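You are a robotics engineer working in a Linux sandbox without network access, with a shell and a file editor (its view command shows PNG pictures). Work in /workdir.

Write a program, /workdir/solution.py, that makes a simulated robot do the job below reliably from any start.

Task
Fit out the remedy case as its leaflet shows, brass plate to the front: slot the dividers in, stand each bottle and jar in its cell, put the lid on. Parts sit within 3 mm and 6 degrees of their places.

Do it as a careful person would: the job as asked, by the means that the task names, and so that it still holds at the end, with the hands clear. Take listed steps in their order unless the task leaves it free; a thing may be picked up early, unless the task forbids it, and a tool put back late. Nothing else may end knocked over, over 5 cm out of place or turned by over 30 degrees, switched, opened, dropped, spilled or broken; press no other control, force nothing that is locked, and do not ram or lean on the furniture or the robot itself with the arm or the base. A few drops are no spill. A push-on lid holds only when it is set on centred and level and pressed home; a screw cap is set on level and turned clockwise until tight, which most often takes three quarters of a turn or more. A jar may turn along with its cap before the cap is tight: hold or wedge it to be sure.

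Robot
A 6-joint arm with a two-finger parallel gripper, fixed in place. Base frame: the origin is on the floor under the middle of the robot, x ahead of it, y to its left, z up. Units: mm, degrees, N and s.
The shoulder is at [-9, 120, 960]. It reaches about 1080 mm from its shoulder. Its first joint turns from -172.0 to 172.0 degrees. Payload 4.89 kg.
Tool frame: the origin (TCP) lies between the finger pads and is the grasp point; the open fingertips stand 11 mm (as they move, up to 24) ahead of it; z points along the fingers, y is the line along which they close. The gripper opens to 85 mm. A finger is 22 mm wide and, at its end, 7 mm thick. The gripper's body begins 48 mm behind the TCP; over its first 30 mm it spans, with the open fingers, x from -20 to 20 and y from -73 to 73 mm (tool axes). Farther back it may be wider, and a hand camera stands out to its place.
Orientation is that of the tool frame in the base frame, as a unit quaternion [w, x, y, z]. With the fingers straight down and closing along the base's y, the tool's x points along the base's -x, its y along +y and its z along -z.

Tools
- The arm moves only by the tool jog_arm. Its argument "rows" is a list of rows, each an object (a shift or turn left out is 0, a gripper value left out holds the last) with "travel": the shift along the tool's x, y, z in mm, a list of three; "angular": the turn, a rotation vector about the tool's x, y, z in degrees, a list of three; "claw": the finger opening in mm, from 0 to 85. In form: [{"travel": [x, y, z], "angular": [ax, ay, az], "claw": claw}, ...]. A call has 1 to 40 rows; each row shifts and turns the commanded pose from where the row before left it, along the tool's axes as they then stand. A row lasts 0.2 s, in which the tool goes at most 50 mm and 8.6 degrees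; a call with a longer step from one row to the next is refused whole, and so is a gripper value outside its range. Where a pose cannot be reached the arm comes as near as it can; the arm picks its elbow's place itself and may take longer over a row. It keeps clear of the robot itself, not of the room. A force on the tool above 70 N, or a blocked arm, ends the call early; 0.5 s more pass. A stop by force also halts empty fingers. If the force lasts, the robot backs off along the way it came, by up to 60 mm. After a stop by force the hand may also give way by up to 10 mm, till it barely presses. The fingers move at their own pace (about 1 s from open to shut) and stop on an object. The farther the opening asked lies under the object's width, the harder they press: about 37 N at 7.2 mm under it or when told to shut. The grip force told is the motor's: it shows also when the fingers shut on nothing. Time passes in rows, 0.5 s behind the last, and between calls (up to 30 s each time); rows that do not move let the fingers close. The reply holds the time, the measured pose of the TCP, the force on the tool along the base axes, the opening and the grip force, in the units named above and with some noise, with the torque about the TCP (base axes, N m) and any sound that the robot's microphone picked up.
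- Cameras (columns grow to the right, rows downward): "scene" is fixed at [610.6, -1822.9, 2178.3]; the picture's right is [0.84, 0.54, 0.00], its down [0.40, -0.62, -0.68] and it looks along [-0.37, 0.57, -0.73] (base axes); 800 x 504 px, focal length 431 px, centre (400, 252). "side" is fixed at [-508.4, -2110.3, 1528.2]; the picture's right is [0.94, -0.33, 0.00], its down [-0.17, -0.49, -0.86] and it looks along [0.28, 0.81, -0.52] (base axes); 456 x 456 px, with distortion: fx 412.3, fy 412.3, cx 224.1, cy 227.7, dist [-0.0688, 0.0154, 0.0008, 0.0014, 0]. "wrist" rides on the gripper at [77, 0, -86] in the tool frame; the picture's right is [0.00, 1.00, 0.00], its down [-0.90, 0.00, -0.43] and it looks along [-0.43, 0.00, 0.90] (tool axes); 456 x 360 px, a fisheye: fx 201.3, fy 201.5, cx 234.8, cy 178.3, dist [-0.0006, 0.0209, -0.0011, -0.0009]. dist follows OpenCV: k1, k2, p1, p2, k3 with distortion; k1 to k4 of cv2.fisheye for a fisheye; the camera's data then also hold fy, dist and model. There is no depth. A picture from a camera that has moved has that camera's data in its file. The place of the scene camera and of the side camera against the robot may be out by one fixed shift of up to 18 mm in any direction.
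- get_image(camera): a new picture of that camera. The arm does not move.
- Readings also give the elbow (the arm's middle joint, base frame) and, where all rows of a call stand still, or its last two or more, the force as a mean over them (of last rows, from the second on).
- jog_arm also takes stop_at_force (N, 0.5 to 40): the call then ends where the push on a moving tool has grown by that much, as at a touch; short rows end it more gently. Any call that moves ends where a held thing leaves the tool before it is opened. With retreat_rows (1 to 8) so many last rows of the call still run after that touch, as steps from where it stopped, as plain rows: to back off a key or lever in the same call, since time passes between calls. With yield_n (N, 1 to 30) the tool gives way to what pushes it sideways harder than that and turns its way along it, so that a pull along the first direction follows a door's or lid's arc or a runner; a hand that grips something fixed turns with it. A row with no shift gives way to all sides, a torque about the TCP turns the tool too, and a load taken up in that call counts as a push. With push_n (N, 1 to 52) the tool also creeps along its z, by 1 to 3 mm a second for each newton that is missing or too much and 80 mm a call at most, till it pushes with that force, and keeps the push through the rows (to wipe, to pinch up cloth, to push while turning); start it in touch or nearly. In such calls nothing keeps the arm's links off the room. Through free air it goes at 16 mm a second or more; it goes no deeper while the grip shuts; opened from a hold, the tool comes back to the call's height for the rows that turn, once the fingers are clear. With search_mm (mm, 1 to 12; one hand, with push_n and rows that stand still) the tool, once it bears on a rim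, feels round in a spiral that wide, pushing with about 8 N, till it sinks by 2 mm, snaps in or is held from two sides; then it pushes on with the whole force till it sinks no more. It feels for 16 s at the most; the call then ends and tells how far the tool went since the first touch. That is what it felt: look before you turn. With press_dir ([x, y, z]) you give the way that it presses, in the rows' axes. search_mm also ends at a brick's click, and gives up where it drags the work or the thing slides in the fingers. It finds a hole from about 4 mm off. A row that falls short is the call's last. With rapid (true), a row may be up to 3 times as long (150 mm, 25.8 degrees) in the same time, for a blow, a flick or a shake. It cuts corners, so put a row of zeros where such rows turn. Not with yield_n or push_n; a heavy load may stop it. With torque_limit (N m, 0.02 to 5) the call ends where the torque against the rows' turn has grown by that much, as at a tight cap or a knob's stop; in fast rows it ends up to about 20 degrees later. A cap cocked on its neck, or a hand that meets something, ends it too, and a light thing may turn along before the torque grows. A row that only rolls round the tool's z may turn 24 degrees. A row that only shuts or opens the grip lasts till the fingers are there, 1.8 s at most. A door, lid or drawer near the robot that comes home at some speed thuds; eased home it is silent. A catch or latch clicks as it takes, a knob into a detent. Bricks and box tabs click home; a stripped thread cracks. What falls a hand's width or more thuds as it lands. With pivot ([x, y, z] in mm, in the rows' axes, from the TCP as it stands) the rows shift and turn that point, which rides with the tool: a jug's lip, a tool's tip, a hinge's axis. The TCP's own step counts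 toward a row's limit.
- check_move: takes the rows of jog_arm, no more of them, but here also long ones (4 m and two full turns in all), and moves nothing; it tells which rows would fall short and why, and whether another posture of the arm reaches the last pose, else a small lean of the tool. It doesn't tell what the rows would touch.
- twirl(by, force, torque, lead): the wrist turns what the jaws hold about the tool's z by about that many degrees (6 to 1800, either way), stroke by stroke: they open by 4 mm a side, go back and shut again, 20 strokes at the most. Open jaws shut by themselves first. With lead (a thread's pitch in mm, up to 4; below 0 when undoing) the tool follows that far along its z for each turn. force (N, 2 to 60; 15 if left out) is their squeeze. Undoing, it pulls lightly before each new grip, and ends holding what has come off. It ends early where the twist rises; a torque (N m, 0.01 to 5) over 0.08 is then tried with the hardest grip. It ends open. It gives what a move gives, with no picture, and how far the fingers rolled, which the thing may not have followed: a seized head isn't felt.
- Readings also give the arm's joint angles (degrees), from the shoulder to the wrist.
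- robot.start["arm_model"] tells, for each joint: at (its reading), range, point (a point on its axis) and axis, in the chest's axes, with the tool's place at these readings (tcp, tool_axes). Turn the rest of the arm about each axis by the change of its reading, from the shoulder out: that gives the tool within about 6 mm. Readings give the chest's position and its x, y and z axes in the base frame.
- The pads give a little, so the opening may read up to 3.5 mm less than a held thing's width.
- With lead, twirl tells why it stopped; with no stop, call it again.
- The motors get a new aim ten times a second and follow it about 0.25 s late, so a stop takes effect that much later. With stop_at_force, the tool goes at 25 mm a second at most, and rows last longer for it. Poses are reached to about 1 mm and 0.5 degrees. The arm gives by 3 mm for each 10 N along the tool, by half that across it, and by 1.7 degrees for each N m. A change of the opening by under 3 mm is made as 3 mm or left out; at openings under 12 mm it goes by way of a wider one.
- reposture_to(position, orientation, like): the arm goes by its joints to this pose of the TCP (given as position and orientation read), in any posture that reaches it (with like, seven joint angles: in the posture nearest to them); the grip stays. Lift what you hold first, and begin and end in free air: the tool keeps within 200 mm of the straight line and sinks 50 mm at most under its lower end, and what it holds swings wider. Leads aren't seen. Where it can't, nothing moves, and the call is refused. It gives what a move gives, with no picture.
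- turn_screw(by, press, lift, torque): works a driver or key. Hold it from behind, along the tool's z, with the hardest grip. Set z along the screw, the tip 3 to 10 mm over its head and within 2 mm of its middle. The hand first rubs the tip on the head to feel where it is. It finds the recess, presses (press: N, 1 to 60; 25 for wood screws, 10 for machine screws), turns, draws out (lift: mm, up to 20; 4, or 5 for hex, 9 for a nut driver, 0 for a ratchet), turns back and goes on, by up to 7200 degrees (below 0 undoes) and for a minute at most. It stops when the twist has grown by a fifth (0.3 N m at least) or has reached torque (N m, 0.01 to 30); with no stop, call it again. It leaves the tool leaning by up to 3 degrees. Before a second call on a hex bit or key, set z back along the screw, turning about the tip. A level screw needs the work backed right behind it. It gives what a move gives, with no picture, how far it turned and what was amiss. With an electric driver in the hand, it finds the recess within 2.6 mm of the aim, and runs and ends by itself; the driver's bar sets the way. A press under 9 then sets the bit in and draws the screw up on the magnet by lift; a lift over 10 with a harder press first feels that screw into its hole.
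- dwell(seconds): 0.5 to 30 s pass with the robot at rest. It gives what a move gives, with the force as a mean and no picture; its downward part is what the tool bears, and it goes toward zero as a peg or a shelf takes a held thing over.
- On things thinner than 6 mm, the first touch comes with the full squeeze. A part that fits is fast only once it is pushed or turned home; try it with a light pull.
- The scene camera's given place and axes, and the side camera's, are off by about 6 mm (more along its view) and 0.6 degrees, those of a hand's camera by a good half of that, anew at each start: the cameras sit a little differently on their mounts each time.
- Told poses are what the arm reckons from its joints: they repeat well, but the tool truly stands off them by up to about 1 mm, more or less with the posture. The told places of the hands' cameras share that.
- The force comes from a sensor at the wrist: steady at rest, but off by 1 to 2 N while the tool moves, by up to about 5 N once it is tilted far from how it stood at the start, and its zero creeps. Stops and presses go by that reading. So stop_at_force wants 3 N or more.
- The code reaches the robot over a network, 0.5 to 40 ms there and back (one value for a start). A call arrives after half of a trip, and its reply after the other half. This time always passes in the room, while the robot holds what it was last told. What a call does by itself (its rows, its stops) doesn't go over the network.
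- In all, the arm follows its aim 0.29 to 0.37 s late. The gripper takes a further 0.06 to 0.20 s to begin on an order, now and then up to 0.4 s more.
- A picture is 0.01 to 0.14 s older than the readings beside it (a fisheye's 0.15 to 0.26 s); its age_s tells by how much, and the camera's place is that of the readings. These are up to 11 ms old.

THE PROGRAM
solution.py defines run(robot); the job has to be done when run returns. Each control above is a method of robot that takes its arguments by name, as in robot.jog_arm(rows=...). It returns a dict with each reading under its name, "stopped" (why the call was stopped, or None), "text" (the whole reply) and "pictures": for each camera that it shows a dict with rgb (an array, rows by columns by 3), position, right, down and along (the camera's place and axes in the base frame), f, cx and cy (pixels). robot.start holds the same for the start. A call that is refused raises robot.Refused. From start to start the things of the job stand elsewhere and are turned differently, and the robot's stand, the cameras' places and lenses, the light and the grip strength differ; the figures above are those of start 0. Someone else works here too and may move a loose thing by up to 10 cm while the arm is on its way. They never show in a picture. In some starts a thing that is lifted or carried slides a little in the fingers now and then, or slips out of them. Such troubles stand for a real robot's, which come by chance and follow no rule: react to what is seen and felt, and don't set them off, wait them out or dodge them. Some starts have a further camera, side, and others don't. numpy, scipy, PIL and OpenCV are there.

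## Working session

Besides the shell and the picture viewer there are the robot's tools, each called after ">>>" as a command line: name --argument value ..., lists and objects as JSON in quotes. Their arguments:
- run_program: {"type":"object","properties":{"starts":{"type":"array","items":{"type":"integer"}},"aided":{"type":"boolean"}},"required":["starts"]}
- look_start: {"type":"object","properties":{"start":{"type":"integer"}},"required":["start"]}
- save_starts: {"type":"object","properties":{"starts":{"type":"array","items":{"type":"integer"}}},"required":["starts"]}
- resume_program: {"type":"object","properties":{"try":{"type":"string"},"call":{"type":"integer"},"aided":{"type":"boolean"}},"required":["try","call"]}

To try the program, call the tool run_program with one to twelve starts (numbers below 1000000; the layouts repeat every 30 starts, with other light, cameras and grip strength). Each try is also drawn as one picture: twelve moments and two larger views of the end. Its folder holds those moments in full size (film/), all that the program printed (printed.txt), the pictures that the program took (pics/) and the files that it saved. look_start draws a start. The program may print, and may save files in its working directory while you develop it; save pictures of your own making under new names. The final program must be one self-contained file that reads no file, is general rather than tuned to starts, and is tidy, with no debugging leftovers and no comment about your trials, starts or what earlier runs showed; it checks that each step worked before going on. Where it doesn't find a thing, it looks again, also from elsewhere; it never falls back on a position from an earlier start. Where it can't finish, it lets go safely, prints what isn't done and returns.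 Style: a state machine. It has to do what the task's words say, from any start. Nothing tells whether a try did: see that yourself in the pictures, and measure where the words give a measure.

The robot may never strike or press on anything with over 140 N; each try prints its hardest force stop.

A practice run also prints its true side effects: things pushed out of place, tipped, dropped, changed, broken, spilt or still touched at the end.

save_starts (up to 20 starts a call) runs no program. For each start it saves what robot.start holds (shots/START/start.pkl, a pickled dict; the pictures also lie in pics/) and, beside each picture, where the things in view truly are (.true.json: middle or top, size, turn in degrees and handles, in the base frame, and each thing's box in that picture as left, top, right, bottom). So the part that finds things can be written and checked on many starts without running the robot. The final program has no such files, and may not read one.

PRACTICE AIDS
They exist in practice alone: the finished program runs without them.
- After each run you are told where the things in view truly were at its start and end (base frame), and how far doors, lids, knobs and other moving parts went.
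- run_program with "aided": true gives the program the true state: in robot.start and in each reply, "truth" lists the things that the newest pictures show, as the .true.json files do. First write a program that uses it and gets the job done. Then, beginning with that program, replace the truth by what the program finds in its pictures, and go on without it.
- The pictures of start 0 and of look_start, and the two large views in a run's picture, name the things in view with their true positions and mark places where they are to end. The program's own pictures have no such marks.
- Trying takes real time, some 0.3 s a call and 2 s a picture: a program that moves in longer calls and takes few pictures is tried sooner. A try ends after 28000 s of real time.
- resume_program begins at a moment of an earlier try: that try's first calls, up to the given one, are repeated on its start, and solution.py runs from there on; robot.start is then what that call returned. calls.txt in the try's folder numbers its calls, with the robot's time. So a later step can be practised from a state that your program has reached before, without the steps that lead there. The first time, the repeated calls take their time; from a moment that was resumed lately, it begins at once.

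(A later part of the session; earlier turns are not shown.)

```bash
cd /workdir/src; cat c_*.py d_*.py
```

```text
# --------------------------------------------------------------------------------------------- vision

FINGER_CORNER = (11.0, 0.0, 26.0)           # in the tool frame; the hand hides what lies below it in a picture
BRIGHTER = np.array([1.0, 1.0, 1.0]) / 3    # how the log colour changes from a dark box to its surroundings
BLUER = np.array([-1.0, 0.0, 1.0])          # the same from pale wood to the mat
DARK = 16.0                                 # added to all colours, so that the grain in shadows counts for less
FAINT_EDGE = 0.03                           # change of log colour per pixel that counts half


class View:
    """One picture of the wrist camera, a fisheye."""

    def __init__(self, picture, tool, correction):
        self.rgb = picture['rgb'].astype(np.float32) + DARK
        self.tool = tool
        self.focal = np.array([picture['f'], picture['fy']])
        self.centre = np.array([picture['cx'], picture['cy']])
        self.distortion = np.r_[picture['dist'][3::-1], 1.0]
        self.told = frame(picture['position'])
        axes = np.transpose([picture['right'], picture['down'], picture['along']])
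        self.told[:3, :3] = Rotation.from_matrix(axes).as_matrix()
        self.pose = self.told @ nudge(correction)
        self.finger_row = self.project(carry(tool, FINGER_CORNER))[1]

    def project(self, points):
        local = (points - origin(self.pose)) @ self.pose[:3, :3]
        radius = np.hypot(local[..., 0], local[..., 1]) + 1e-9
        angle = np.arctan2(radius, local[..., 2])
        scale = angle * np.polyval(self.distortion, angle ** 2) / radius
        return local[..., :2] * scale[..., None] * self.focal + self.centre

    def shows(self, pixels, past_fingers=False):
        height, width = self.rgb.shape[:2]
        column, row = pixels[..., 0], pixels[..., 1]
        inside = (column > 3) & (column < width - 4) & (row > 3) & (row < (height if past_fingers else self.finger_row))
        return inside & (norm((pixels - self.centre) / self.focal, axis=-1) < 1.08)

    def sample(self, pixels):
        """Colours at a grid or a list of pixels."""
        grid = pixels.reshape(len(pixels), -1, 2).astype(np.float32)
        colours = cv2.remap(self.rgb, grid, None, cv2.INTER_CUBIC, borderMode=cv2.BORDER_REPLICATE)
        return np.maximum(colours, DARK).reshape(*pixels.shape[:-1], 3)

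    def colours(self, pose, points):
        """Colours at points that are given in a thing's frame."""
        return self.sample(self.project(carry(pose, points)))


@dataclass
class Edges:
    """Points on the edges of a thing, each with the edge's direction and the way out of the thing."""
    points: np.ndarray
    along: np.ndarray
    outward: np.ndarray

    def __add__(self, other):
        return Edges(np.vstack([self.points, other.points]), np.vstack([self.along, other.along]),
                     np.vstack([self.outward, other.outward]))

    def __getitem__(self, which):
        return Edges(self.points[which], self.along[which], self.outward[which])


def joined(edges):
    return sum(edges[1:], edges[0])


def line(start, end, outward, count):
    start, end = np.array(start, float), np.array(end, float)
    points = start + ((np.arange(count) + 0.5) / count)[:, None] * (end - start)
    return Edges(points, np.tile((end - start) / norm(end - start), (count, 1)), np.tile(outward, (count, 1)))


def circle(centre, radius, count):
    angle = np.arange(count) * 2 * np.pi / count
    outward = np.c_[np.cos(angle), np.sin(angle), 0 * angle]
    return Edges(centre + radius * outward, np.cross(Z, outward), outward)


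def side(half, height, outward):
    """The edge on one side of a level rectangle."""
    along = np.cross(Z, outward)
    middle = outward * np.r_[half, 0] + height * Z
    reach = along * np.r_[half, 0]
    return line(middle - reach, middle + reach, outward, 14)


def rectangle(half, height):
    return joined([side(half, height, outward) for outward in (X, Y, -X, -Y)])


def box_outline(half, height, steepest=np.inf):
    """Outline of a box, as a function of the place it is seen from; without far sides seen at too flat a slope."""
    def outline(eye):
        sides = []
        for outward in (X, Y, -X, -Y):
            beyond = abs(outward[:2]) @ half - outward @ eye
            edge = side(half, height if beyond > 0 else 0, outward)
            sides.append(edge if beyond < steepest * (eye[2] - height) else edge[:0])
        return joined(sides)
    return outline


def cylinder_outline(radius, bottom, top, eye):
    """The two rims' visible halves and the two sides of an upright cylinder."""
    upper, lower = circle(top * Z, radius, 24), circle(bottom * Z, radius, 24)
    facing = upper.outward @ eye > radius
    edges = upper[~facing] + lower[facing]
    distance = norm(eye[:2])
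    if distance > 1.5 * radius:
        for turn in np.array([-1, 1]) * np.degrees(np.arccos(radius / distance)):
            outward = carry(frame(yaw=turn), np.r_[eye[:2], 0] / distance)
            edges += line(radius * outward + bottom * Z, radius * outward + top * Z, outward, int((top - bottom) / 8))
    return edges


def edge_strength(slope, contrast):
    """Strength of a change of log colour: of any kind, or of the kind that contrast names."""
    return norm(slope, axis=-1) / np.sqrt(3) if contrast is None else np.maximum(slope @ contrast, 0)


def scan(views, edges, contrast, around, half, yaws=(0,), cell=2.0, count=1):
    """Try the level edges of a thing at every place in a window round a pose, in each of the yaws.

    Gives the best poses, each with its score between 0 and 1.
    """
    reach = np.ceil(norm(edges.points[:, :2], axis=1).max() / cell).astype(int) + 1
    inner = np.ceil(np.array(half) / cell).astype(int)
    grid = cell * np.stack(np.meshgrid(*[np.arange(-n, n + 1) for n in inner + reach], [0], indexing='ij'), -1)[:, :, 0]
    slopes, maps = {}, {}
    for height in set(edges.points[:, 2]):
        slopes[height] = []
        for view in views:
            pixels = view.project(carry(around, grid + height * Z))
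            flat = cv2.GaussianBlur(np.log(view.sample(pixels)), (0, 0), 0.8)
            slopes[height].append((np.gradient(flat, axis=0), np.gradient(flat, axis=1), view.shows(pixels)))

    def edge_map(height, direction):
        if (height, direction) not in maps:
            cos, sin = np.cos(direction * np.pi / 12), np.sin(direction * np.pi / 12)
            total, seen = 0, 0
            for down, right, shown in slopes[height]:
                across = edge_strength(cos * down + sin * right, contrast)
                strength = np.maximum(across - edge_strength(cos * right - sin * down, None), 0)
                total, seen = total + shown * np.sqrt(strength / (strength + 2 * FAINT_EDGE)), seen + shown
            maps[height, direction] = (total / np.maximum(seen, min(len(views), 1.3))).astype(np.float32) ** 2
        return maps[height, direction]

    quarters = np.rint(np.arctan2(edges.outward[:, 1], edges.outward[:, 0]) * 2 / np.pi + 0.01).astype(int) % 4
    scores = []
    for yaw in yaws:
        turn = frame(yaw=yaw)
        cells = np.rint(carry(turn, edges.points)[:, :2] / cell).astype(int) + reach
        outward = carry(turn, edges.outward)
        directions = np.rint(np.arctan2(outward[:, 1], outward[:, 0]) * 12 / np.pi).astype(int) % 24
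        sums = np.zeros((4, *(2 * inner + 1)), np.float32)
        for (i, j), height, direction, quarter in zip(cells, edges.points[:, 2], directions, quarters):
            sums[quarter] += edge_map(height, direction)[i:i + sums.shape[1], j:j + sums.shape[2]]
        scores.append(np.prod(sums / np.bincount(quarters)[:, None, None] + 0.03, axis=0) ** 0.25)
    best, best_yaw = np.max(scores, axis=0), np.argmax(scores, axis=0)
    peaks = np.argwhere(best == ndimage.maximum_filter(best, int(20 / cell) | 1))
    peaks = sorted(peaks, key=lambda peak: -best[tuple(peak)])[:count]
    return [(around @ frame(np.r_[(peak - inner) * cell, 0], yaws[best_yaw[tuple(peak)]]), best[tuple(peak)])
            for peak in peaks]


class Crossings:
    """The edges that a picture shows near a thing's outline, looked for across that outline."""
    STEP = 0.25

    def __init__(self, view, pose, outline, contrast, reach, past_fingers=False):
        edges = outline(carry(inv(pose), origin(view.pose)))
        self.expected = len(edges.points)
        edges = edges[view.shows(view.project(carry(pose, edges.points)), past_fingers)]
        self.view, self.points = view, edges.points
        self.pixels = view.project(carry(pose, edges.points))
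        along = view.project(carry(pose, edges.points + 0.1 * edges.along)) - self.pixels
        along /= norm(along, axis=1, keepdims=True)
        outward = view.project(carry(pose, edges.points + 0.1 * edges.outward)) - self.pixels
        self.normal = along[:, ::-1] * [1, -1]
        self.normal *= np.where(np.sum(self.normal * outward, 1, keepdims=True) < 0, -1, 1)
        self.offsets = np.arange(-reach, reach + self.STEP / 2, self.STEP)
        self.peaks = np.zeros((len(self.points), len(self.offsets)))
        if len(self.points):
            lines = self.pixels[:, None] + self.offsets[:, None] * self.normal[:, None]
            colours = np.mean([view.sample(lines + k * along[:, None]) for k in (-1.5, -0.5, 0.5, 1.5)], axis=0)
            slope = ndimage.gaussian_filter1d(colours, 0.6 / self.STEP, axis=1, order=1, mode='nearest') / self.STEP
            slope /= 0.75 * ndimage.maximum_filter1d(colours, 25, axis=1)
            strength = edge_strength(slope, contrast)
            is_peak = strength == ndimage.maximum_filter1d(strength, 9, axis=1)
            doubt = FAINT_EDGE
            if contrast is not None:    # a box stands on plain ground: further edges just outside speak against it
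                unrest = ndimage.maximum_filter1d(edge_strength(slope, None), 17, axis=1)
                doubt = doubt + 2 * ndimage.shift(unrest, (0, -20), order=0)
            self.peaks = is_peak * strength ** 2 / (strength ** 2 + doubt ** 2)

    def offset_at(self, pose):
        """How far, in pixels, each point moves across its edge when the thing has this pose."""
        return np.sum((self.view.project(carry(pose, self.points)) - self.pixels) * self.normal, axis=1)

    def support(self, width):
        """Peaks widened to bells, so that a point near an edge scores too."""
        bell = -0.5 * (np.arange(-3 * width, 3 * width + 1e-6, self.STEP) / width) ** 2
        return np.exp(ndimage.grey_dilation(np.log(self.peaks + 1e-6), structure=bell[None], mode='nearest'))

    def nearest(self):
        """Offset and weight of the best edge close to each point."""
        weights = self.peaks * np.exp(-0.5 * self.offsets ** 2)
        return self.offsets[weights.argmax(1)], weights.max(1)


def fit(views, poses, outline, contrast, spread, pivot=(0, 0, 0), past_fingers=False):
    """Shift and turn a thing till its outline lies on the edges in the pictures.

    poses is its pose, or one pose for each view where it rides with the hand; spread is how far
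    it may be off along and about each of its axes. Gives the correction, to be applied on the
    right of the pose, and the share of the outline that was found.
    """
    poses = np.broadcast_to(poses, (len(views), 4, 4))
    spread = np.array(spread, float)
    random = np.random.default_rng(0)

    def correction(step):
        return frame(pivot) @ nudge(step * spread) @ frame(-np.array(pivot))

    step, share = np.zeros(6), 0.0
    for reach, width, scatter in ((24, 1.5, 0.6), (6, 0.75, 0.12), (4, 0.5, 0.03)):
        found = [Crossings(view, pose @ correction(step), outline, contrast, reach, past_fingers)
                 for view, pose in zip(views, poses)]
        if sum(len(each.points) for each in found) < 0.3 * found[0].expected:
            return correction(step), 0.0
        slopes = np.stack([np.concatenate([each.offset_at(pose @ correction(step + 0.01 * axis)) / 0.01
                                           for each, pose in zip(found, poses)]) for axis in np.eye(6)])
        support = np.vstack([each.support(width) for each in found])
        rows = np.arange(len(support))
        mean, cloud = np.zeros(6), scatter * np.eye(6)
        for size in (4000, 800, 400, 400, 400, 400):
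            tries = mean + random.standard_normal((size, 6)) @ cloud
            columns = np.clip(np.rint((tries @ slopes + reach) / Crossings.STEP), 0, support.shape[1] - 1).astype(int)
            scores = support[rows, columns].mean(1) - 0.01 * np.sum((step + tries) ** 2, axis=1)
            best = tries[np.argsort(-scores)[:24]]
            mean, share = best[:6].mean(0), scores.max()
            cloud = np.linalg.cholesky(np.cov(best.T) + 1e-8 * np.eye(6)).T
        step = step + mean
    return correction(step), share


# --------------------------------------------------------------------------------------------- things

MAT_HALF, MAT_HEIGHT = (160.0, 390.0), 12.0
CASE_HALF = (49.0, 109.0)
CASE_FLOOR, CASE_SHOULDER, CASE_LIP = 10.0, 48.0, 57.0
CASE_OUTLINE = box_outline(CASE_HALF, CASE_SHOULDER, steepest=0.36)
LID_TOP, HANDLE_HEIGHT, HANDLE_RADIUS = 51.0, 81.0, 6.0

# The leaflet's plan: name, cell (x, y in the case) and colour of each bottle, then of each jar.
# The dots on the floor of the case have the same colours.
RED, BLUE, YELLOW, GREEN, WHITE = (198, 72, 62), (75, 98, 145), (210, 155, 40), (92, 125, 62), (208, 180, 158)
VIOLET, ORANGE, PINK, AMBER, CORK = (110, 68, 120), (185, 85, 26), (200, 116, 124), (88, 52, 32), (145, 105, 75)
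PLAN = (
    ('hawthorn bottle', (20, 80), RED), ('valerian bottle', (20, 40), BLUE), ('arnica bottle', (20, 0), YELLOW),
    ('thyme bottle', (20, -40), GREEN), ('yarrow bottle', (20, -80), WHITE),
    ('violet jar', (-20, 80), VIOLET), ('marigold jar', (-20, 40), ORANGE), ('sage jar', (-20, 0), GREEN),
    ('rose jar', (-20, -40), PINK), ('linden jar', (-20, -80), YELLOW),
)
DOTS = joined([circle((*cell, CASE_FLOOR), 11.0, 20) for _, cell, _ in PLAN])


@dataclass(frozen=True)
class VesselShape:
    """Shape of a bottle or jar: a body, a stopper on it, and a coloured disc on top."""
    radius: float
    foot: float
    shoulder: float
    stopper_radius: float
    neck: float
    height: float
    disc_radius: float
    label: float = None

    def outline(self, eye):
        body = cylinder_outline(self.radius, self.foot, self.shoulder, eye)
        if self.label:
            band = circle(self.label * Z, self.radius, 24)
            body += band[band.outward @ eye > 2 * self.radius]
        for height in (self.neck, self.height):
            sight = body.points + (eye - body.points) * ((height - body.points[:, 2:]) / (eye[2] - body.points[:, 2:]))
            body = body[norm(sight[:, :2], axis=1) > self.stopper_radius + 1]
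        return body + self.top_outline(eye)

    def top_outline(self, eye):
        stopper = cylinder_outline(self.stopper_radius, self.neck, self.height, eye)
        return stopper + circle(self.height * Z, self.disc_radius, 24)

    def radius_at(self, height):
        return np.interp(height, (self.shoulder, self.neck), (self.radius, self.stopper_radius))

    def side_edges(self):
        """Its edges as seen from the side of x, each with the direction from which it shows as its way out."""
        edges = [line((0, way * self.radius_at(low), low), (0, way * self.radius_at(high), high), X, count)
                 for way, (low, high, count) in product((-1, 1), ((0, self.shoulder, 7), (self.neck, self.height, 3)))]
        arcs = [(0, 1, X), (self.neck, 1, X + Z), (self.height, 1, X + Z), (0, -1, -Z), (self.height, -1, Z)]
        for height, way, facing in arcs + ([(7, 1, X), (self.label, 1, X)] if self.label else []):
            ring = circle(height * Z, self.radius_at(height), 12)
            edges.append(Edges(ring.points, ring.along, np.tile(facing, (12, 1)))[way * ring.outward[:, 0] > 0.1])
        return joined(edges)

    def patches(self):
        """Points on and round it as seen from that side, whence each shows, and how its colour and darkness count there."""
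        bands = ((13, 1, 0), (25, 1, 0), (37, 1, 0))
        bands += ((3, -0.3, 0.7), (51, -0.7, 1.5), (69, 1, 0)) if self.label else ((4, 0.5, -0.5), (51, 1, -1), (72, -1, 0))
        patches = [(self.radius_at(height) * carry(frame(yaw=yaw), X) + height * Z, X, signs)
                   for (height, *signs), yaw in product(bands, (-35, 0, 35))]
        patches += [((0, way * (self.radius_at(height) + 5), height), X + Z * (height < 50), (-1, 0))
                    for way, height in product((-1, 1), (8, 24, 40, 72))]
        patches += [((0, 0, self.height), Z, (5, 0)), ((0, 0, -14), X, (-1, 0)), ((0, 0, self.height + 12), X, (-1, 0))]
        return [np.array(each, float) for each in zip(*patches)]


BOTTLE = VesselShape(radius=15.9, foot=1.0, shoulder=47.0, stopper_radius=10.3, neck=60.0, height=78.0, disc_radius=10.3,
                     label=43.5)
JAR = VesselShape(radius=16.5, foot=1.0, shoulder=52.0, stopper_radius=11.0, neck=63.0, height=80.0, disc_radius=8.9)


def hue(colour):
    """Colour without its brightness, as two numbers."""
    return np.log(colour) @ np.array([[1.0, -1.0, 0.0], [0.5, 0.5, -1.0]]).T


def vessel_colours(views, pose, past_fingers=False):
    """Colours seen on the top, the shoulder and the stopper's side of a vessel, as three lists."""
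    patches = [[], [], []]
    for view in views:
        eye = carry(inv(pose), origin(view.pose))
        angles = np.arctan2(eye[1], eye[0]) + np.radians([-50, -25, 0, 25, 50])
        facing = np.c_[np.cos(angles), np.sin(angles), 0 * angles]
        side_on = norm(eye[:2]) > 0.25 * (eye[2] - 70)
        for patch, radius, height in list(zip(patches, (4.0, 15.0, 10.5), (79.0, 53.0, 71.0)))[:2 + side_on]:
            pixels = view.project(carry(pose, radius * facing + height * Z))
            patch.extend(view.sample(pixels)[view.shows(pixels, past_fingers)])
    return [np.reshape(patch, (-1, 3)) for patch in patches]


def hue_miss(colours, wanted):
    """How far each seen colour is from the wanted one, and how far it can be trusted. Glare and blur may only bleach it."""
    glare = colours.max(-1) > 250
    pale = np.where(glare[..., None], 0.0, hue(np.array(WHITE) + DARK))
    hues, full = hue(colours) - pale, hue(np.array(wanted) + DARK) - pale
    depth = np.clip(np.sum(hues * full, -1) / (np.sum(full * full, -1) + 1e-6), np.where(glare, 0.1, 0.65), 1.25)
    return np.minimum(norm((hues - depth[..., None] * full) * [1.0, 0.6], axis=-1), 0.4), np.where(glare, 0.3, 1.0)


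def colour_miss(seen, expected):
    """How far patches of seen colours are from the expected ones."""
    total, count = 0.0, 0.0
    for colours, wanted, weight in zip(seen, expected, (2.0, 1.0, 1.0)):
        if len(colours):
            miss, trust = hue_miss(colours, wanted)
            total, count = total + weight * np.mean(trust * miss), count + weight * np.mean(trust)
    if not (len(seen[0]) and len(seen[1])):
        return 1.0
    darker = np.log(np.median(seen[0].sum(1)) / np.median(seen[1].sum(1)))
    wanted = np.log((sum(expected[0]) + 3 * DARK) / (sum(expected[1]) + 3 * DARK))
    return total / count + 0.15 * np.clip(max(wanted - darker - 0.25, darker - wanted - 0.5), 0, 0.5)


def find_dots(view, around, half, cell=3.0):
    """Pose of the empty case by the pattern of dots on its floor, and how well the colours agree (up to 1)."""
    reach, inner = int(90 / cell), np.ceil(np.array(half) / cell).astype(int)
    grid = cell * np.stack(np.meshgrid(*[np.arange(-n, n + 1) for n in inner + reach], [0], indexing='ij'), -1)[:, :, 0]
    pixels = view.project(carry(around, grid + CASE_FLOOR * Z))
    hues = cv2.GaussianBlur((hue(view.sample(pixels)) * view.shows(pixels)[..., None]).astype(np.float32), (0, 0), 1.0)
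    spots = np.array([(*spot, 0) for _, spot, _ in PLAN] + [(x, y, 0) for x in (-20, 20) for y in (-60, -20, 20, 60)])
    pattern = hue(np.array([colour for *_, colour in PLAN]) + DARK)
    pattern = np.vstack([pattern - pattern.mean(0), np.zeros((8, 2))]).astype(np.float32)
    best = (around, -1.0)
    for yaw in range(-180, 180, 4):
        cells = np.rint(carry(frame(yaw=yaw), spots)[:, :2] / cell).astype(int) + reach
        seen = np.stack([hues[i:i + 2 * inner[0] + 1, j:j + 2 * inner[1] + 1] for i, j in cells])
        seen -= seen.mean(0)
        match = np.einsum('kijc,kc->ij', seen, pattern) / np.sqrt(np.einsum('kijc,kijc->ij', seen, seen) + 0.1)
        peak = np.unravel_index(match.argmax(), match.shape)
        if match[peak] / norm(pattern) > best[1]:
            best = (around @ frame(np.r_[(peak - inner) * cell, 0], yaw), match[peak] / norm(pattern))
    return best


def calibrate(views, poses):
    """From views of the dots, each with the pose it gave: the case's pose and the camera's correction."""
    case, correction = poses[0], np.zeros(6)
    for _ in range(3):
        found = [Crossings(view, pose, lambda eye: DOTS, None, 4) for view, pose in zip(views, poses)]
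        edges = [each.nearest() for each in found]

        def errors(unknown):
            misses = []
            for each, (offset, weight) in zip(found, edges):
                each.view.pose = each.view.told @ nudge(unknown[4:])
                misses.append((each.offset_at(case @ frame(unknown[:3], unknown[3])) - offset) * weight)
            return np.concatenate(misses + [unknown[4:] / [4, 4, 4, 0.4, 0.4, 0.4]])

        solved = least_squares(errors, np.r_[0, 0, 0, 0, correction], loss='soft_l1', f_scale=0.5)
        case, correction = case @ frame(solved.x[:3], solved.x[3]), solved.x[4:]
        poses = [case] * len(views)
    return case, correction


class Rim:
    """The look of the case's rim from above its two ends. Later pictures are laid on it to see how the case has moved."""
    CELL = 0.5
    GRID = np.moveaxis(np.mgrid[-60:60.1:CELL, -120:120.1:CELL, 52:53][..., 0], 0, -1)

    def __init__(self, views, case):
        self.pattern = self.flatten(views, case)
        beyond = np.max(abs(self.GRID[..., :2]) - CASE_HALF, axis=-1)
        self.band = ((beyond > -9) & (beyond < 3) & (abs(self.GRID[..., 1]) > 20)).astype(np.uint8)

    def flatten(self, views, case):
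        halves = []
        for view in views:
            grey = np.log(view.colours(case, self.GRID).mean(-1))
            detail = cv2.GaussianBlur(grey, (0, 0), 1.0) - cv2.GaussianBlur(grey, (0, 0), 4.0)
            halves.append(detail / np.sqrt(cv2.GaussianBlur(detail ** 2, (0, 0), 8.0) + FAINT_EDGE ** 2))
        return np.where(self.GRID[..., 1] > 0, *halves).astype(np.float32)

    def find(self, views, guess):
        """How well the rim is recognised (up to 1) and the case's pose, which must be within 2 mm of the guess."""
        try:
            match, warp = cv2.findTransformECC(self.pattern, self.flatten(views, guess), np.eye(2, 3, dtype=np.float32),
                                               cv2.MOTION_EUCLIDEAN, (3, 40, 1e-4), self.band, 3)
        except cv2.error:
            return 0.0, guess
        middle = (np.array(self.band.shape[::-1]) - 1) / 2
        y, x = (warp @ np.r_[middle, 1] - middle) * self.CELL
        return match, guess @ frame((x, y, 0), -np.degrees(np.arcsin(warp[1, 0])))


def handle_outline(eye):
    """The two sides of the lid's handle."""
    middle = HANDLE_HEIGHT * Z
    across = np.cross(Y, eye - middle)
    across /= norm(across)
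    return joined([line(middle + HANDLE_RADIUS * outward - 32 * Y, middle + HANDLE_RADIUS * outward + 32 * Y, outward, 10)
                   for outward in (across, -across)])


def lid_outline(eye):
    return box_outline(CASE_HALF, LID_TOP)(eye) + handle_outline(eye)


def handle_shows(views, lid):
    """Whether the handle's place is yellower than the lid's top beside it."""
    def yellowness(xs, height):
        colours = np.vstack([view.colours(lid, [(x, y, height) for x in xs for y in range(-30, 31, 10)]) for view in views])
        return np.median(np.log(colours[:, 1] / colours[:, 2]))
    return yellowness((-3, 0, 3), HANDLE_HEIGHT) > yellowness((-36, 36), LID_TOP) + 0.12


def find_box(views, half, height, contrast, around, window, yaws):
    """The box of this size in a window round a pose: the share of its outline that was found, and its pose."""
    found = []
    for guess, _ in scan(views, rectangle(half, height) + rectangle(half, 0), contrast, around, window, yaws, count=6):
        correction, share = fit(views, guess, box_outline(half, height), contrast, (8, 8, 0, 0, 0, 3))
        found.append((share, guess @ correction))
    return max(found, key=first)


def find_lid(views, around, window):
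    """The lid's pose in a window round a pose, or None."""
    edges = rectangle(CASE_HALF, LID_TOP) + rectangle(CASE_HALF, 0) + handle_outline(1000 * Z)
    found = [(0.4, None)]
    for guess, _ in scan(views, edges, None, around, window, range(-90, 90, 3), count=8):
        correction, share = fit(views, guess, lid_outline, None, (8, 8, 0, 0, 0, 3))
        if handle_shows(views, guess @ correction):
            found.append((share, guess @ correction))
    return max(found, key=first)[1]


PLATE_HEIGHT, PLATE_HALF_THICK = 40.0, 1.5
PLATE_MIDDLE = PLATE_HEIGHT / 2 * Z


def plate_outline(half_length):
    """Outline of a divider, which is long along its x: both top edges and, seen from beside, the two ends."""
    def outline(eye):
        corners = np.array([[-half_length, 0, PLATE_HEIGHT], [half_length, 0, PLATE_HEIGHT]])
        edges = [line(*(corners + PLATE_HALF_THICK * outward), outward, 20) for outward in (Y, -Y)]
        if abs(eye[1]) > 30:
            edges += [line(corner, corner - 24 * Z, outward, 5) for corner, outward in zip(corners, (-X, X))]
        return joined(edges)
    return outline


def plate_tip_outline(half_length):
    """What shows of a divider in the hand: the sides of its top edge, and the end that points away from the hand."""
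    def outline(eye):
        tip = np.array([-half_length, 0, 0 if eye[0] < -half_length else PLATE_HEIGHT])
        top = np.array([[-half_length, 0, PLATE_HEIGHT], [0, 0, PLATE_HEIGHT]])
        sides = [line(*(top + PLATE_HALF_THICK * outward), outward, 8) for outward in (Y, -Y)]
        return joined(sides + [line(tip - 0.1 * Y, tip + 0.1 * Y, -X - Z * (tip[2] == 0), 10)])
    return outline


def plate_sides(half_length, notches, notch_span):
    """The edges of both faces of a divider: at its bottom, its top, each of its ends and its notches."""
    def pair(start, end, outward, count):
        return joined([line((start[0], y, start[1]), (end[0], y, end[1]), outward, count)
                       for y in (-PLATE_HALF_THICK, PLATE_HALF_THICK)])

    sides = [pair((-half_length, z), (half_length, z), way * Z, 6 + int(half_length / 12))
             for z, way in ((0, -1), (PLATE_HEIGHT, 1))]
    sides += [pair((way * half_length, 0), (way * half_length, PLATE_HEIGHT), way * X, 5) for way in (-1, 1)]
    return sides + [joined([pair(*[(x + 2 * way, z) for z in notch_span], -way * X, 1 + 4 // len(notches))
                            for x, way in product(notches, (-1, 1))])]
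```

```bash
cd /workdir/src; cat e_*.py f_parts.py
```

```text
# ------------------------------------------------------------------------------------------------ arm

TIP = 24.0                                   # the shut fingertips stand this far ahead of the TCP
WIDEST = 85.0                                # opening of the fingers
CAMERA = np.array([77.0, 0.0, -86.0])        # place of the wrist camera in the tool frame
HAND_CORNERS = np.array([(x, y, TIP) for x in (-11, 11) for y in (-30, 30)]
                        + [(x, y, -48) for x in (-20, 20) for y in (-73, 73)]
                        + [(105, y, -66) for y in (-25, 25)])
GIVE = 0.15                                  # of the arm across the tool, in mm for each N
HEADROOM = 104.0                             # over the mat, clear of all that stands on it till the lid is on


class Trouble(Exception):
    """A step did not work out."""


class Dropped(Trouble):
    """The held part has left the fingers."""


class Missing(Trouble):
    """A thing is not where it was expected."""


class OutOfReach(Trouble):
    """The arm cannot get to a pose."""


class Stuck(Trouble):
    """A part that was let go in the case is not home."""


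def tip(opening):
    """How far the fingertips stand ahead of the TCP."""
    return TIP - 13.0 * (opening / WIDEST) ** 2.6


@cache
def hand_shape(opening):
    """Points that fill the fingers, their links, the gripper's body, the wrist and the camera."""
    inner, end = opening / 2, tip(opening)
    fingers = np.vstack([lattice((-width, inner, end - start - length), (width, inner + thick, end - start), 7.0)
                         for start, length, width, thick in ((0, 20, 11, 7), (22, 12, 11, 14), (36, 7, 13, 23),
                                                             (46, 26, 18, 32))])
    rest = (((-20, -68, -78), (20, 68, -48)), ((-45, -45, -200), (45, 45, -80)), ((25, -27, -110), (107, 27, -62)))
    return np.vstack([fingers, fingers * (1, -1, 1)] + [lattice(*corners, 7.0) for corners in rest])


def drawn_back(pose, by):
    """The pose, shifted toward the robot."""
    return frame(-by * np.r_[origin(pose)[:2], 0] / norm(origin(pose)[:2])) @ pose


def at_ease(pose):
    """The tool pose at the same place with the fingers down and the camera toward the robot."""
    return hand(origin(pose), np.degrees(np.arctan2(pose[1, 3], pose[0, 3])))


def lean(tool):
    """How far the fingers point away from straight down."""
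    return np.degrees(np.arccos(np.clip(-tool[2, 2], -1, 1)))


def leant(tool, factor):
    """The tool pose with its lean scaled by a factor."""
    axis = np.cross(tool[:3, 2], Z)
    return turned(tool, (factor - 1) * lean(tool) * axis / (norm(axis) + 1e-9), origin(tool))


def twist(tool):
    return norm(difference(at_ease(tool), tool)[3:])


class Arm:
    """Moves the tool along straight lines between poses and takes pictures."""

    def __init__(self, robot):
        self.robot = robot
        self.note(robot.start)
        self.aim = self.pose                # the commanded pose, from which rows are counted
        self.correction = np.zeros(6)       # of the camera's told place, in its own axes
        self.table = 750.0
        self.headroom = HEADROOM
        self.load = np.zeros((0, 3))        # corners of the held part in the tool frame

    def note(self, reply):
        self.pose = frame(reply['position'])
        self.pose[:3, :3] = Rotation.from_quat(np.roll(reply['orientation'], -1)).as_matrix()
        self.opening = reply['opening']
        self.force = np.array(reply.get('mean force', reply['ft_force']))

    def rows(self, way, step, turn=8.0):
        rows, start = [], self.aim
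        for end in way:
            change = difference(start, end)
            count = int(np.ceil(max(norm(change[:3]) / step, norm(change[3:]) / turn) - 1e-4))
            for i in range(count):
                part = difference(nudge(change * i / count), nudge(change * (i + 1) / count))
                rows.append({'travel': part[:3].tolist(), 'angular': part[3:].tolist()})
            start = end
        return rows or [{}]

    def reaches(self, *way):
        rows = self.rows(way, 400.0, 60.0)
        return 'every row is in reach' in self.robot.check_move(rows=rows)['text']

    def move(self, *way, step=40.0, turn=8.0, touch=None, opening=None, rest=0):
        """Go through the poses, at most step mm a row. With touch, stop at that force and tell whether it came."""
        rows = self.rows(way, step, turn) + [{}] * rest
        if opening is not None:
            rows[0] = dict(rows[0], claw=opening)
        for done in range(0, len(rows), 40):
            reply = self.robot.jog_arm(rows=rows[done:done + 40], **({'stop_at_force': touch} if touch else {}))
            self.note(reply)
            stopped = reply['stopped'] or next((key for key in reply if key.startswith('out of reach')), None)
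            if stopped:
                self.aim = self.pose
                if 'left the tool' in stopped:
                    raise Dropped('the part slipped out of the fingers')
                if 'as much as was asked' in stopped:
                    return True
                raise Trouble(stopped)
        self.aim = way[-1]
        lag = difference(self.aim, self.pose)
        if not touch and (norm(lag[:3]) > 1.2 or norm(lag[3:]) > 0.7):
            self.aim = self.pose
        return False

    def settle(self, pose):
        """Take up what the arm falls short of a pose in free air."""
        for _ in range(4):
            lag = difference(pose, self.pose)
            if abs(lag[:3]).max() < 0.4 and abs(lag[3:]).max() < 0.3:
                break
            self.aim = self.aim @ nudge(0.7 * lag * (abs(lag) > 0.2))
            self.move(pose)

    def grip(self, opening):
        self.note(self.robot.jog_arm(rows=[{'claw': min(opening, WIDEST)}]))

    def ease(self, free_force):
        """Give way along the closing line till the held part no longer bears on the side of its slot."""
        for _ in range(3):
            push = (self.force - free_force) @ self.pose[:3, 1]
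            if abs(push) < 1.5:
                break
            self.move(self.aim @ frame((GIVE * push + 0.3 * np.sign(push)) * Y), rest=2)

    def keep_over(self, corners):
        self.headroom = max(HEADROOM, corners[:, 2].max() + 12 - self.table)

    def clear(self, pose):
        """The pose, raised as far as it takes to pass over everything with the hand and what it holds."""
        lowest = carry(pose, np.vstack([HAND_CORNERS, self.load]))[:, 2].min()
        return raised(pose, max(0.0, self.table + self.headroom - lowest))

    def rise(self):
        top = self.clear(self.aim)
        easier = (self.clear(drawn_back(pose, 15.0)) for pose in (top, leant(top, 0.5), halfway(top, at_ease(top))))
        self.move(next((pose for pose in (top, *easier) if self.reaches(pose)), top), step=15.0)

    def route(self, pose, *beyond):
        """A way over everything to the place above a pose, from which the further poses are in reach; or None."""
        middle = halfway(self.aim, pose)
        for via in (middle, drawn_back(middle, 110.0), drawn_back(at_ease(middle), 50.0), leant(middle, 0.0)):
            way = [self.clear(each) for each in (self.aim, halfway(self.aim, via), via, halfway(via, pose), pose)]
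            if self.reaches(*way, *beyond):
                return way
        return None

    def travel(self, pose, **options):
        way = self.route(pose)
        if way is None:
            raise OutOfReach('there is no way to a pose')
        self.move(*way, **options)

    def picture(self):
        return View(self.robot.get_image(camera='wrist')['pictures']['wrist'], self.pose, self.correction)

    def look(self, at, distance, yaw, tilt=0.0, roll=0.0, opening=None):
        """Picture of a point, along the fingers. Where that is out of reach, the hand leans back toward the robot."""
        outward = np.r_[at[:2], 0] / norm(at[:2])
        for lean in (0, 8, 16, 24, 32, 42):
            pose = nudge(np.r_[at, lean * np.cross(outward, Z)]) @ hand((0, 0, 0), yaw, tilt, roll)
            pose = pose @ frame(-CAMERA - distance * Z)
            way = self.route(pose)
            if way:
                self.move(*way, opening=opening, rest=1)
                return self.picture()
        raise OutOfReach('no viewpoint is in reach')


# ---------------------------------------------------------------------------------------------- parts

FREE_SPOTS = ((-100, 0), (-100, -40), (100, 0))     # on the mat, in the case's frame
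FLAT = frame((0, 20, 8), roll=90)                   # a divider just over such a spot


def on_mat(attitude, spots, yaws):
    return [frame((*spot, 0), yaw) @ attitude for spot, yaw in product(spots, yaws)]


class Part:
    """A part of the job: where it is, where it belongs, and how it is seen, held and put in."""
    axis = Z                     # the one that tells most about how it lies
    approach_opening = 20.0      # of the fingers round the part
    shut = 0.0                   # opening asked for to hold it
    well_in = 15.0               # this near its seat, it is guided the rest of the way
    seating_force = 5.0
    second_tries = ()            # shifts to try, one after another, where it does not go in

    def __init__(self, name, goal, half, height, width):
        self.name, self.goal, self.height, self.width = name, goal, height, width
        self.middle, self.half = height / 2 * Z, np.r_[half, height / 2]
        self.corners = block(np.eye(4), half, height)
        self.landmarks = self.corners[[0, 1, 4]]     # points that tell its poses apart
        self.core = self.middle[None]                # points deep inside it
        self.pose = None         # where it stands
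        self.home = None         # where it is set down if it cannot go in as it is held
        self.left_at = None      # where it was set down, till it is held again
        self.done = False
        self.tried = []          # poses at which it was hunted down in vain since it was last held
        self.setbacks = self.hunts = 0

    def top(self, pose):
        return carry(pose, self.height * Z)

    def blocks(self):
        """Its shape for the hand to keep clear of."""
        return [self.corners]

    def bedded(self, pose, ground):
        """A pose in which it was seen or let go, as it will have come to rest."""
        return pose

    def show_pose(self, seat):
        """Where it is held for a last look before it goes in."""
        return seat

    def measure_held(self, view, pose):
        """How far it is off its expected pose in the fingers."""
        return np.eye(4)

    def enter(self, arm, seat, held):
        """Bring it into the mouth of its seat. Gives the seat as felt, or None if it is blocked."""
        entry = raised(seat, CASE_LIP + 6 + arm.table - origin(seat)[2]) @ inv(held)
        if arm.move(entry, step=5.0, touch=5.0):
            return None
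        arm.settle(entry)
        return seat


class Divider(Part):
    axis = Y
    second_tries = ((0, 0), (0, 0.9), (0, -0.9))
    half_length: float
    doubt: float                 # how far it may be off along its length as it goes in
    grip_choices: tuple          # place along it, tilt of the hand and lean in the slot

    def __init__(self, name, goal, rack, slot):
        super().__init__(name, goal, (self.half_length, PLATE_HALF_THICK), PLATE_HEIGHT, 3.2)
        self.rack, self.slot = rack, slot
        self.outline = plate_outline(self.half_length)
        half = self.half * (1, 0, 1)
        self.core = self.middle + lattice((10 - half[0]) * X, (half[0] - 10) * X, 10.0)
        self.face = self.middle + lattice(1 - half, half - 1, 11.0) * (1, 0, 1)
        self.skin = np.vstack([self.middle + lattice(half * start, half * end, 5.0) for start, end in
                               ((-1, X - Z), (-1, Z - X), (X - Z, 1), (Z - X, 1))] + [self.face])

    def bedded(self, pose, ground):
        """Exactly flat if it is nearly so and nothing props it up."""
        normal = pose[:3, 1] * np.sign(pose[2, 1])
        flat = turned(pose, np.degrees(np.cross(normal, Z)), carry(pose, self.middle))
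        inside = lattice((5 - self.half_length, 0, 5), (self.half_length - 5, 0, PLATE_HEIGHT - 5), 5.0)
        heights = ground.clearance(carry(flat, inside)[:, None])
        if normal[2] > 0.96 and np.ptp(heights) < 1.5 or normal[2] > 0.992:
            return raised(flat, np.clip(PLATE_HALF_THICK - np.median(heights), -3, 3))
        return raised(pose, np.clip(-ground.clearance(carry(pose, self.corners), at_best=True), 0, 3))

    def holds(self):
        return plate_holds(self.half_length)

    def deep_grip(self, along, tilt):
        """The deepest grip that leaves the fingers inside one cell of the case."""
        slope, across = np.tan(np.radians(abs(tilt))), 22 * np.cos(np.radians(tilt))
        depth = min(24.0, (32 - across) / max(slope, 1e-3))
        toward_camera = 1.0 if tilt >= 0 else -1.0
        lowest_corner = (along + toward_camera * (depth * slope - across) / 2, 0, self.height - depth)
        return hand(lowest_corner, 0, tilt) @ frame((-11 * toward_camera, 0, -TIP))

    def grips(self, others):
        """Poses in its slot, which lets it lean a little, each with a grip."""
        for along, tilt, lean in self.grip_choices:
            yield self.rack.pose @ self.slot @ frame(4 * Z, roll=lean) @ frame(-4 * Z), self.deep_grip(along, tilt)

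    def enter(self, arm, seat, held):
        """Dip the near end behind the lip, bring it up to the wall, and only then lower the far end."""
        dip = 6.0
        slant = np.degrees(np.arcsin(8.0 / self.half_length))

        def tool(inward, rise, slant):
            at_lip = (inward - self.half_length, 0, CASE_LIP - CASE_FLOOR + rise)
            return seat @ frame(at_lip, pitch=-slant) @ frame((self.half_length, 0, -dip)) @ inv(held)

        entry = tool(self.doubt + 1.5, dip + 6, slant)
        if arm.move(arm.clear(entry), step=20.0) or arm.move(entry, step=5.0, touch=5.0):
            return None
        arm.settle(entry)
        if arm.move(tool(self.doubt + 1.5, 0, slant), step=1.5, touch=4.0):
            return None
        arm.move(tool(-self.doubt, 0, slant), step=0.5, touch=4.0)
        seat = seat @ frame(difference(tool(-1.0, 0, slant) @ held, arm.aim @ held)[0] * X)
        way = [tool(-1.0, 0, slant * share) for share in (0.5, 0)] + [tool(0.0, -5, 0)]
        return None if arm.move(*way, step=1.5, turn=slant / 10, touch=5.0) else seat

    def seen_seated(self, views, seat):
        correction, share = fit(views, seat, self.outline, None, (0, 1.5, 2, 0, 1, 0), pivot=PLATE_HEIGHT * Z)
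        return share > 0.4 and abs(origin(correction)[1]) < 2.0

    def press_points(self):
        return [(x, 0, self.height) for x in (20 - self.half_length, self.half_length - 20)]


class ShortDivider(Divider):
    half_length = 40.5
    notches, notch_span = (0,), (20, 40)
    doubt = 1.0
    grip_choices = ((14, 0, 0), (14, 10, 0), (14, 20, 0))

    def stances(self):
        """Lists of poses to set it down in, the most useful first: upright, flat with its top to the front, others."""
        any_yaw = range(-180, 180, 45)
        return [on_mat(np.eye(4), FREE_SPOTS, any_yaw), on_mat(FLAT, FREE_SPOTS[:2], (-45, -90, -135)),
                on_mat(FLAT, FREE_SPOTS, any_yaw), on_mat(frame(PLATE_HEIGHT * Z, roll=180), FREE_SPOTS[:2], (-90, 90))]

    def show_pose(self, seat):
        return seat @ frame(15 * X)

    def measure_held(self, view, pose):
        correction, share = fit([view], pose, plate_tip_outline(self.half_length), None, (4, 1.5, 0, 0, 0, 0))
        return frame(origin(correction) * X) if share > 0.4 else np.eye(4)


class LongDivider(Divider):
    half_length = 100.5
    notches, notch_span = (-60, -20, 20, 60), (0, 20)
    doubt = 4.0
    grip_choices = ((0, 0, 0), (0, -20, 0), (40, -20, 0), (0, -35, 0), (40, -35, 0), (40, -45, 0), (40, -35, 6),
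                    (40, -45, 6))

    def stances(self):
        """Lists of poses to set it down in, the most useful first: upright, slanting out of an end of the case, flat."""
        slanting = [[frame((0, 66 * end, CASE_FLOOR + 13), roll=54 * end) @ frame((20, self.half_length * end, 0), -90, roll=90)]
                    for end in (1, -1)]
        return [on_mat(np.eye(4), FREE_SPOTS, (-90, 90)), *slanting, on_mat(FLAT, FREE_SPOTS, (-90, 90))]


class Vessel(Part):
    approach_opening = 40.0
    shut = 10.0
    well_in = 28.0
    second_tries = ((0, 0), (2, 0), (-2, 0), (0, 1.5), (0, -1.5))

    def __init__(self, name, cell, colour):
        is_bottle = name.endswith('bottle')
        self.shape = BOTTLE if is_bottle else JAR
        self.colours = (colour, AMBER, colour) if is_bottle else (colour, colour, CORK)
        super().__init__(name, frame((*cell, CASE_FLOOR)), (17, 17), self.shape.height, 2 * self.shape.stopper_radius)
        self.landmarks = self.core = np.outer((10, 40, 70), Z)
        self.skin = np.vstack([circle(height * Z, self.shape.radius_at(height), 16).points
                               for height in np.linspace(0, self.height, 11)])

    def blocks(self):
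        shape = self.shape
        return [(circle(0 * Z, radius, 12) + circle(height * Z, radius, 12)).points
                for radius, height in ((shape.radius, shape.shoulder + 4), (shape.stopper_radius, shape.height))]

    def bedded(self, pose, ground):
        """Exactly upright or level if it is nearly so, and with its y level."""
        axis = pose[:3, 2] * (1, 1, abs(pose[2, 2]) > 0.1)
        if is_upright(pose):
            pose = frame(self.top(pose) - self.height * Z, heading(ground.middle))
            return raised(pose, -ground.clearance(origin(pose)[None]))
        yaw, pitch = np.degrees([np.arctan2(axis[1], axis[0]), np.arccos(axis[2])])
        pose = frame(carry(pose, self.middle), yaw, pitch) @ frame(-self.middle)
        return raised(pose, np.clip(-ground.clearance(carry(pose, self.skin), at_best=True), -2, 4))

    def holds(self):
        return vessel_holds(self.shape)

    def stances(self):
        """Lists of poses to set it down in, the most useful first: upright, lying across the front, lying anyhow."""
        any_yaw, lying = range(-180, 180, 30), frame(self.shape.radius * Z, pitch=90) @ frame(-self.middle)
        return [on_mat(np.eye(4), FREE_SPOTS, any_yaw)] + [on_mat(lying @ frame(yaw=yaw), FREE_SPOTS[:2], yaws) for yaws, yaw
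                                                           in product(((-120, -90, 90, 120), any_yaw), (0, 180))]

    def look(self, arm):
        return arm.look(self.top(self.pose @ frame((-15, 0, 0))), 150.0, heading(self.pose),
                        opening=self.approach_opening)

    def measure(self, views):
        correction, share = fit(views, self.pose, self.shape.outline, None, (6, 6, 0, 0, 0, 0), past_fingers=True)
        pose = self.pose @ correction
        colours = vessel_colours(views, pose, past_fingers=True)
        return pose if share > 0.3 and colour_miss(colours, self.colours) < 0.3 else None

    def grips(self, others):
        """By the stopper, with the fingers turned away from close neighbours."""
        def room(yaw):
            fingers = carry(self.pose @ frame(yaw=yaw), [(0, 28, 0), (0, -28, 0)])[:, :2]
            return min([28.0] + [norm(fingers - origin(other)[:2], axis=1).min() for other in others])

        for tilt in (0, 10):
            yaw = max((0, 30, -30, 60, -60, 90), key=room)
            yield self.pose, hand((0, 0, self.height - 16), yaw, tilt) @ frame(-TIP * Z)

    def measure_held(self, view, pose):
        correction, share = fit([view], pose, self.shape.outline, None, (3, 1.5, 5, 1.5, 6, 0),
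                                pivot=(0, 0, self.height - 8), past_fingers=True)
        return correction if share > 0.35 and gap(correction, np.eye(4)) > 3.5 else np.eye(4)

    def seen_seated(self, views, seat):
        correction, share = fit(views, seat, self.shape.top_outline, None, (4, 4, 6, 0, 0, 0))
        return share > 0.35 and norm(origin(correction)) < 4.5

    def press_points(self):
        return [(0, 0, self.height)]


class Lid(Part):
    approach_opening = 40.0
    well_in = 4.5
    seating_force = 10.0
    second_tries = ((0, 0), (-1.2, 0), (1.2, 0), (0, 1.2), (0, -1.2))

    def __init__(self):
        super().__init__('lid', frame(CASE_SHOULDER * Z), CASE_HALF, 87.0, 12.0)

    def blocks(self):
        return [block(np.eye(4), CASE_HALF, LID_TOP), block(np.eye(4), (HANDLE_RADIUS, 55), self.height)]

    def look(self, arm):
        return arm.look(carry(self.pose, (0, 0, LID_TOP)), 240.0, heading(self.pose) - 90, opening=self.approach_opening)

    def measure(self, views):
        correction, share = fit(views, self.pose, lid_outline, None, (6, 6, 0, 0, 0, 3))
        pose = self.pose @ correction
        return pose if share > 0.45 and handle_shows(views, pose) else None

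    def grips(self, others):
        """By the handle, a round bar, so the hand may lean toward the robot."""
        for lean in (0, 10, 20):
            yield self.pose, frame(HANDLE_HEIGHT * Z, pitch=-lean) @ hand((0, 0, 0), -90) @ frame((0, 0, 18 - TIP))

    def measure_held(self, view, pose):
        correction, share = fit([view], pose, box_outline(CASE_HALF, LID_TOP), None, (3, 5, 5, 5, 5, 3),
                                pivot=HANDLE_HEIGHT * Z)
        return correction if share > 0.55 else np.eye(4)

    def seen_seated(self, views, seat):
        correction, share = fit(views, seat, lid_outline, None, (3, 3, 5, 2, 3, 2), pivot=LID_TOP * Z)
        return share > 0.45 and norm(carry(correction, self.corners) - self.corners, axis=1).max() < 4.0

    def press_points(self):
        return [(x, y, LID_TOP) for x, y in ((-25, 85), (25, 85), (25, -85), (-25, -85))]


@dataclass(eq=False)
class Rack:
    """A wooden block with slots for dividers; usual is where it tends to stand beside the case."""
    half: tuple
    height: float
    usual: tuple
    pose: np.ndarray = None


def all_parts():
    """The parts in the leaflet's order."""
    short_rack, long_rack = Rack((49.5, 76.0), 13.0, (36, 250, 0)), Rack((12.5, 109.0), 12.0, (128, 250, 0))
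    parts = [ShortDivider(f'short divider {n + 1}', frame((0, y, CASE_FLOOR)), short_rack, frame((0, y, 3)))
             for n, y in enumerate((-60, -20, 20, 60))]
    parts.append(LongDivider('long divider', frame(CASE_FLOOR * Z, -90), long_rack, frame(3 * Z, -90)))
    return parts + [Vessel(*entry) for entry in PLAN] + [Lid()]
```

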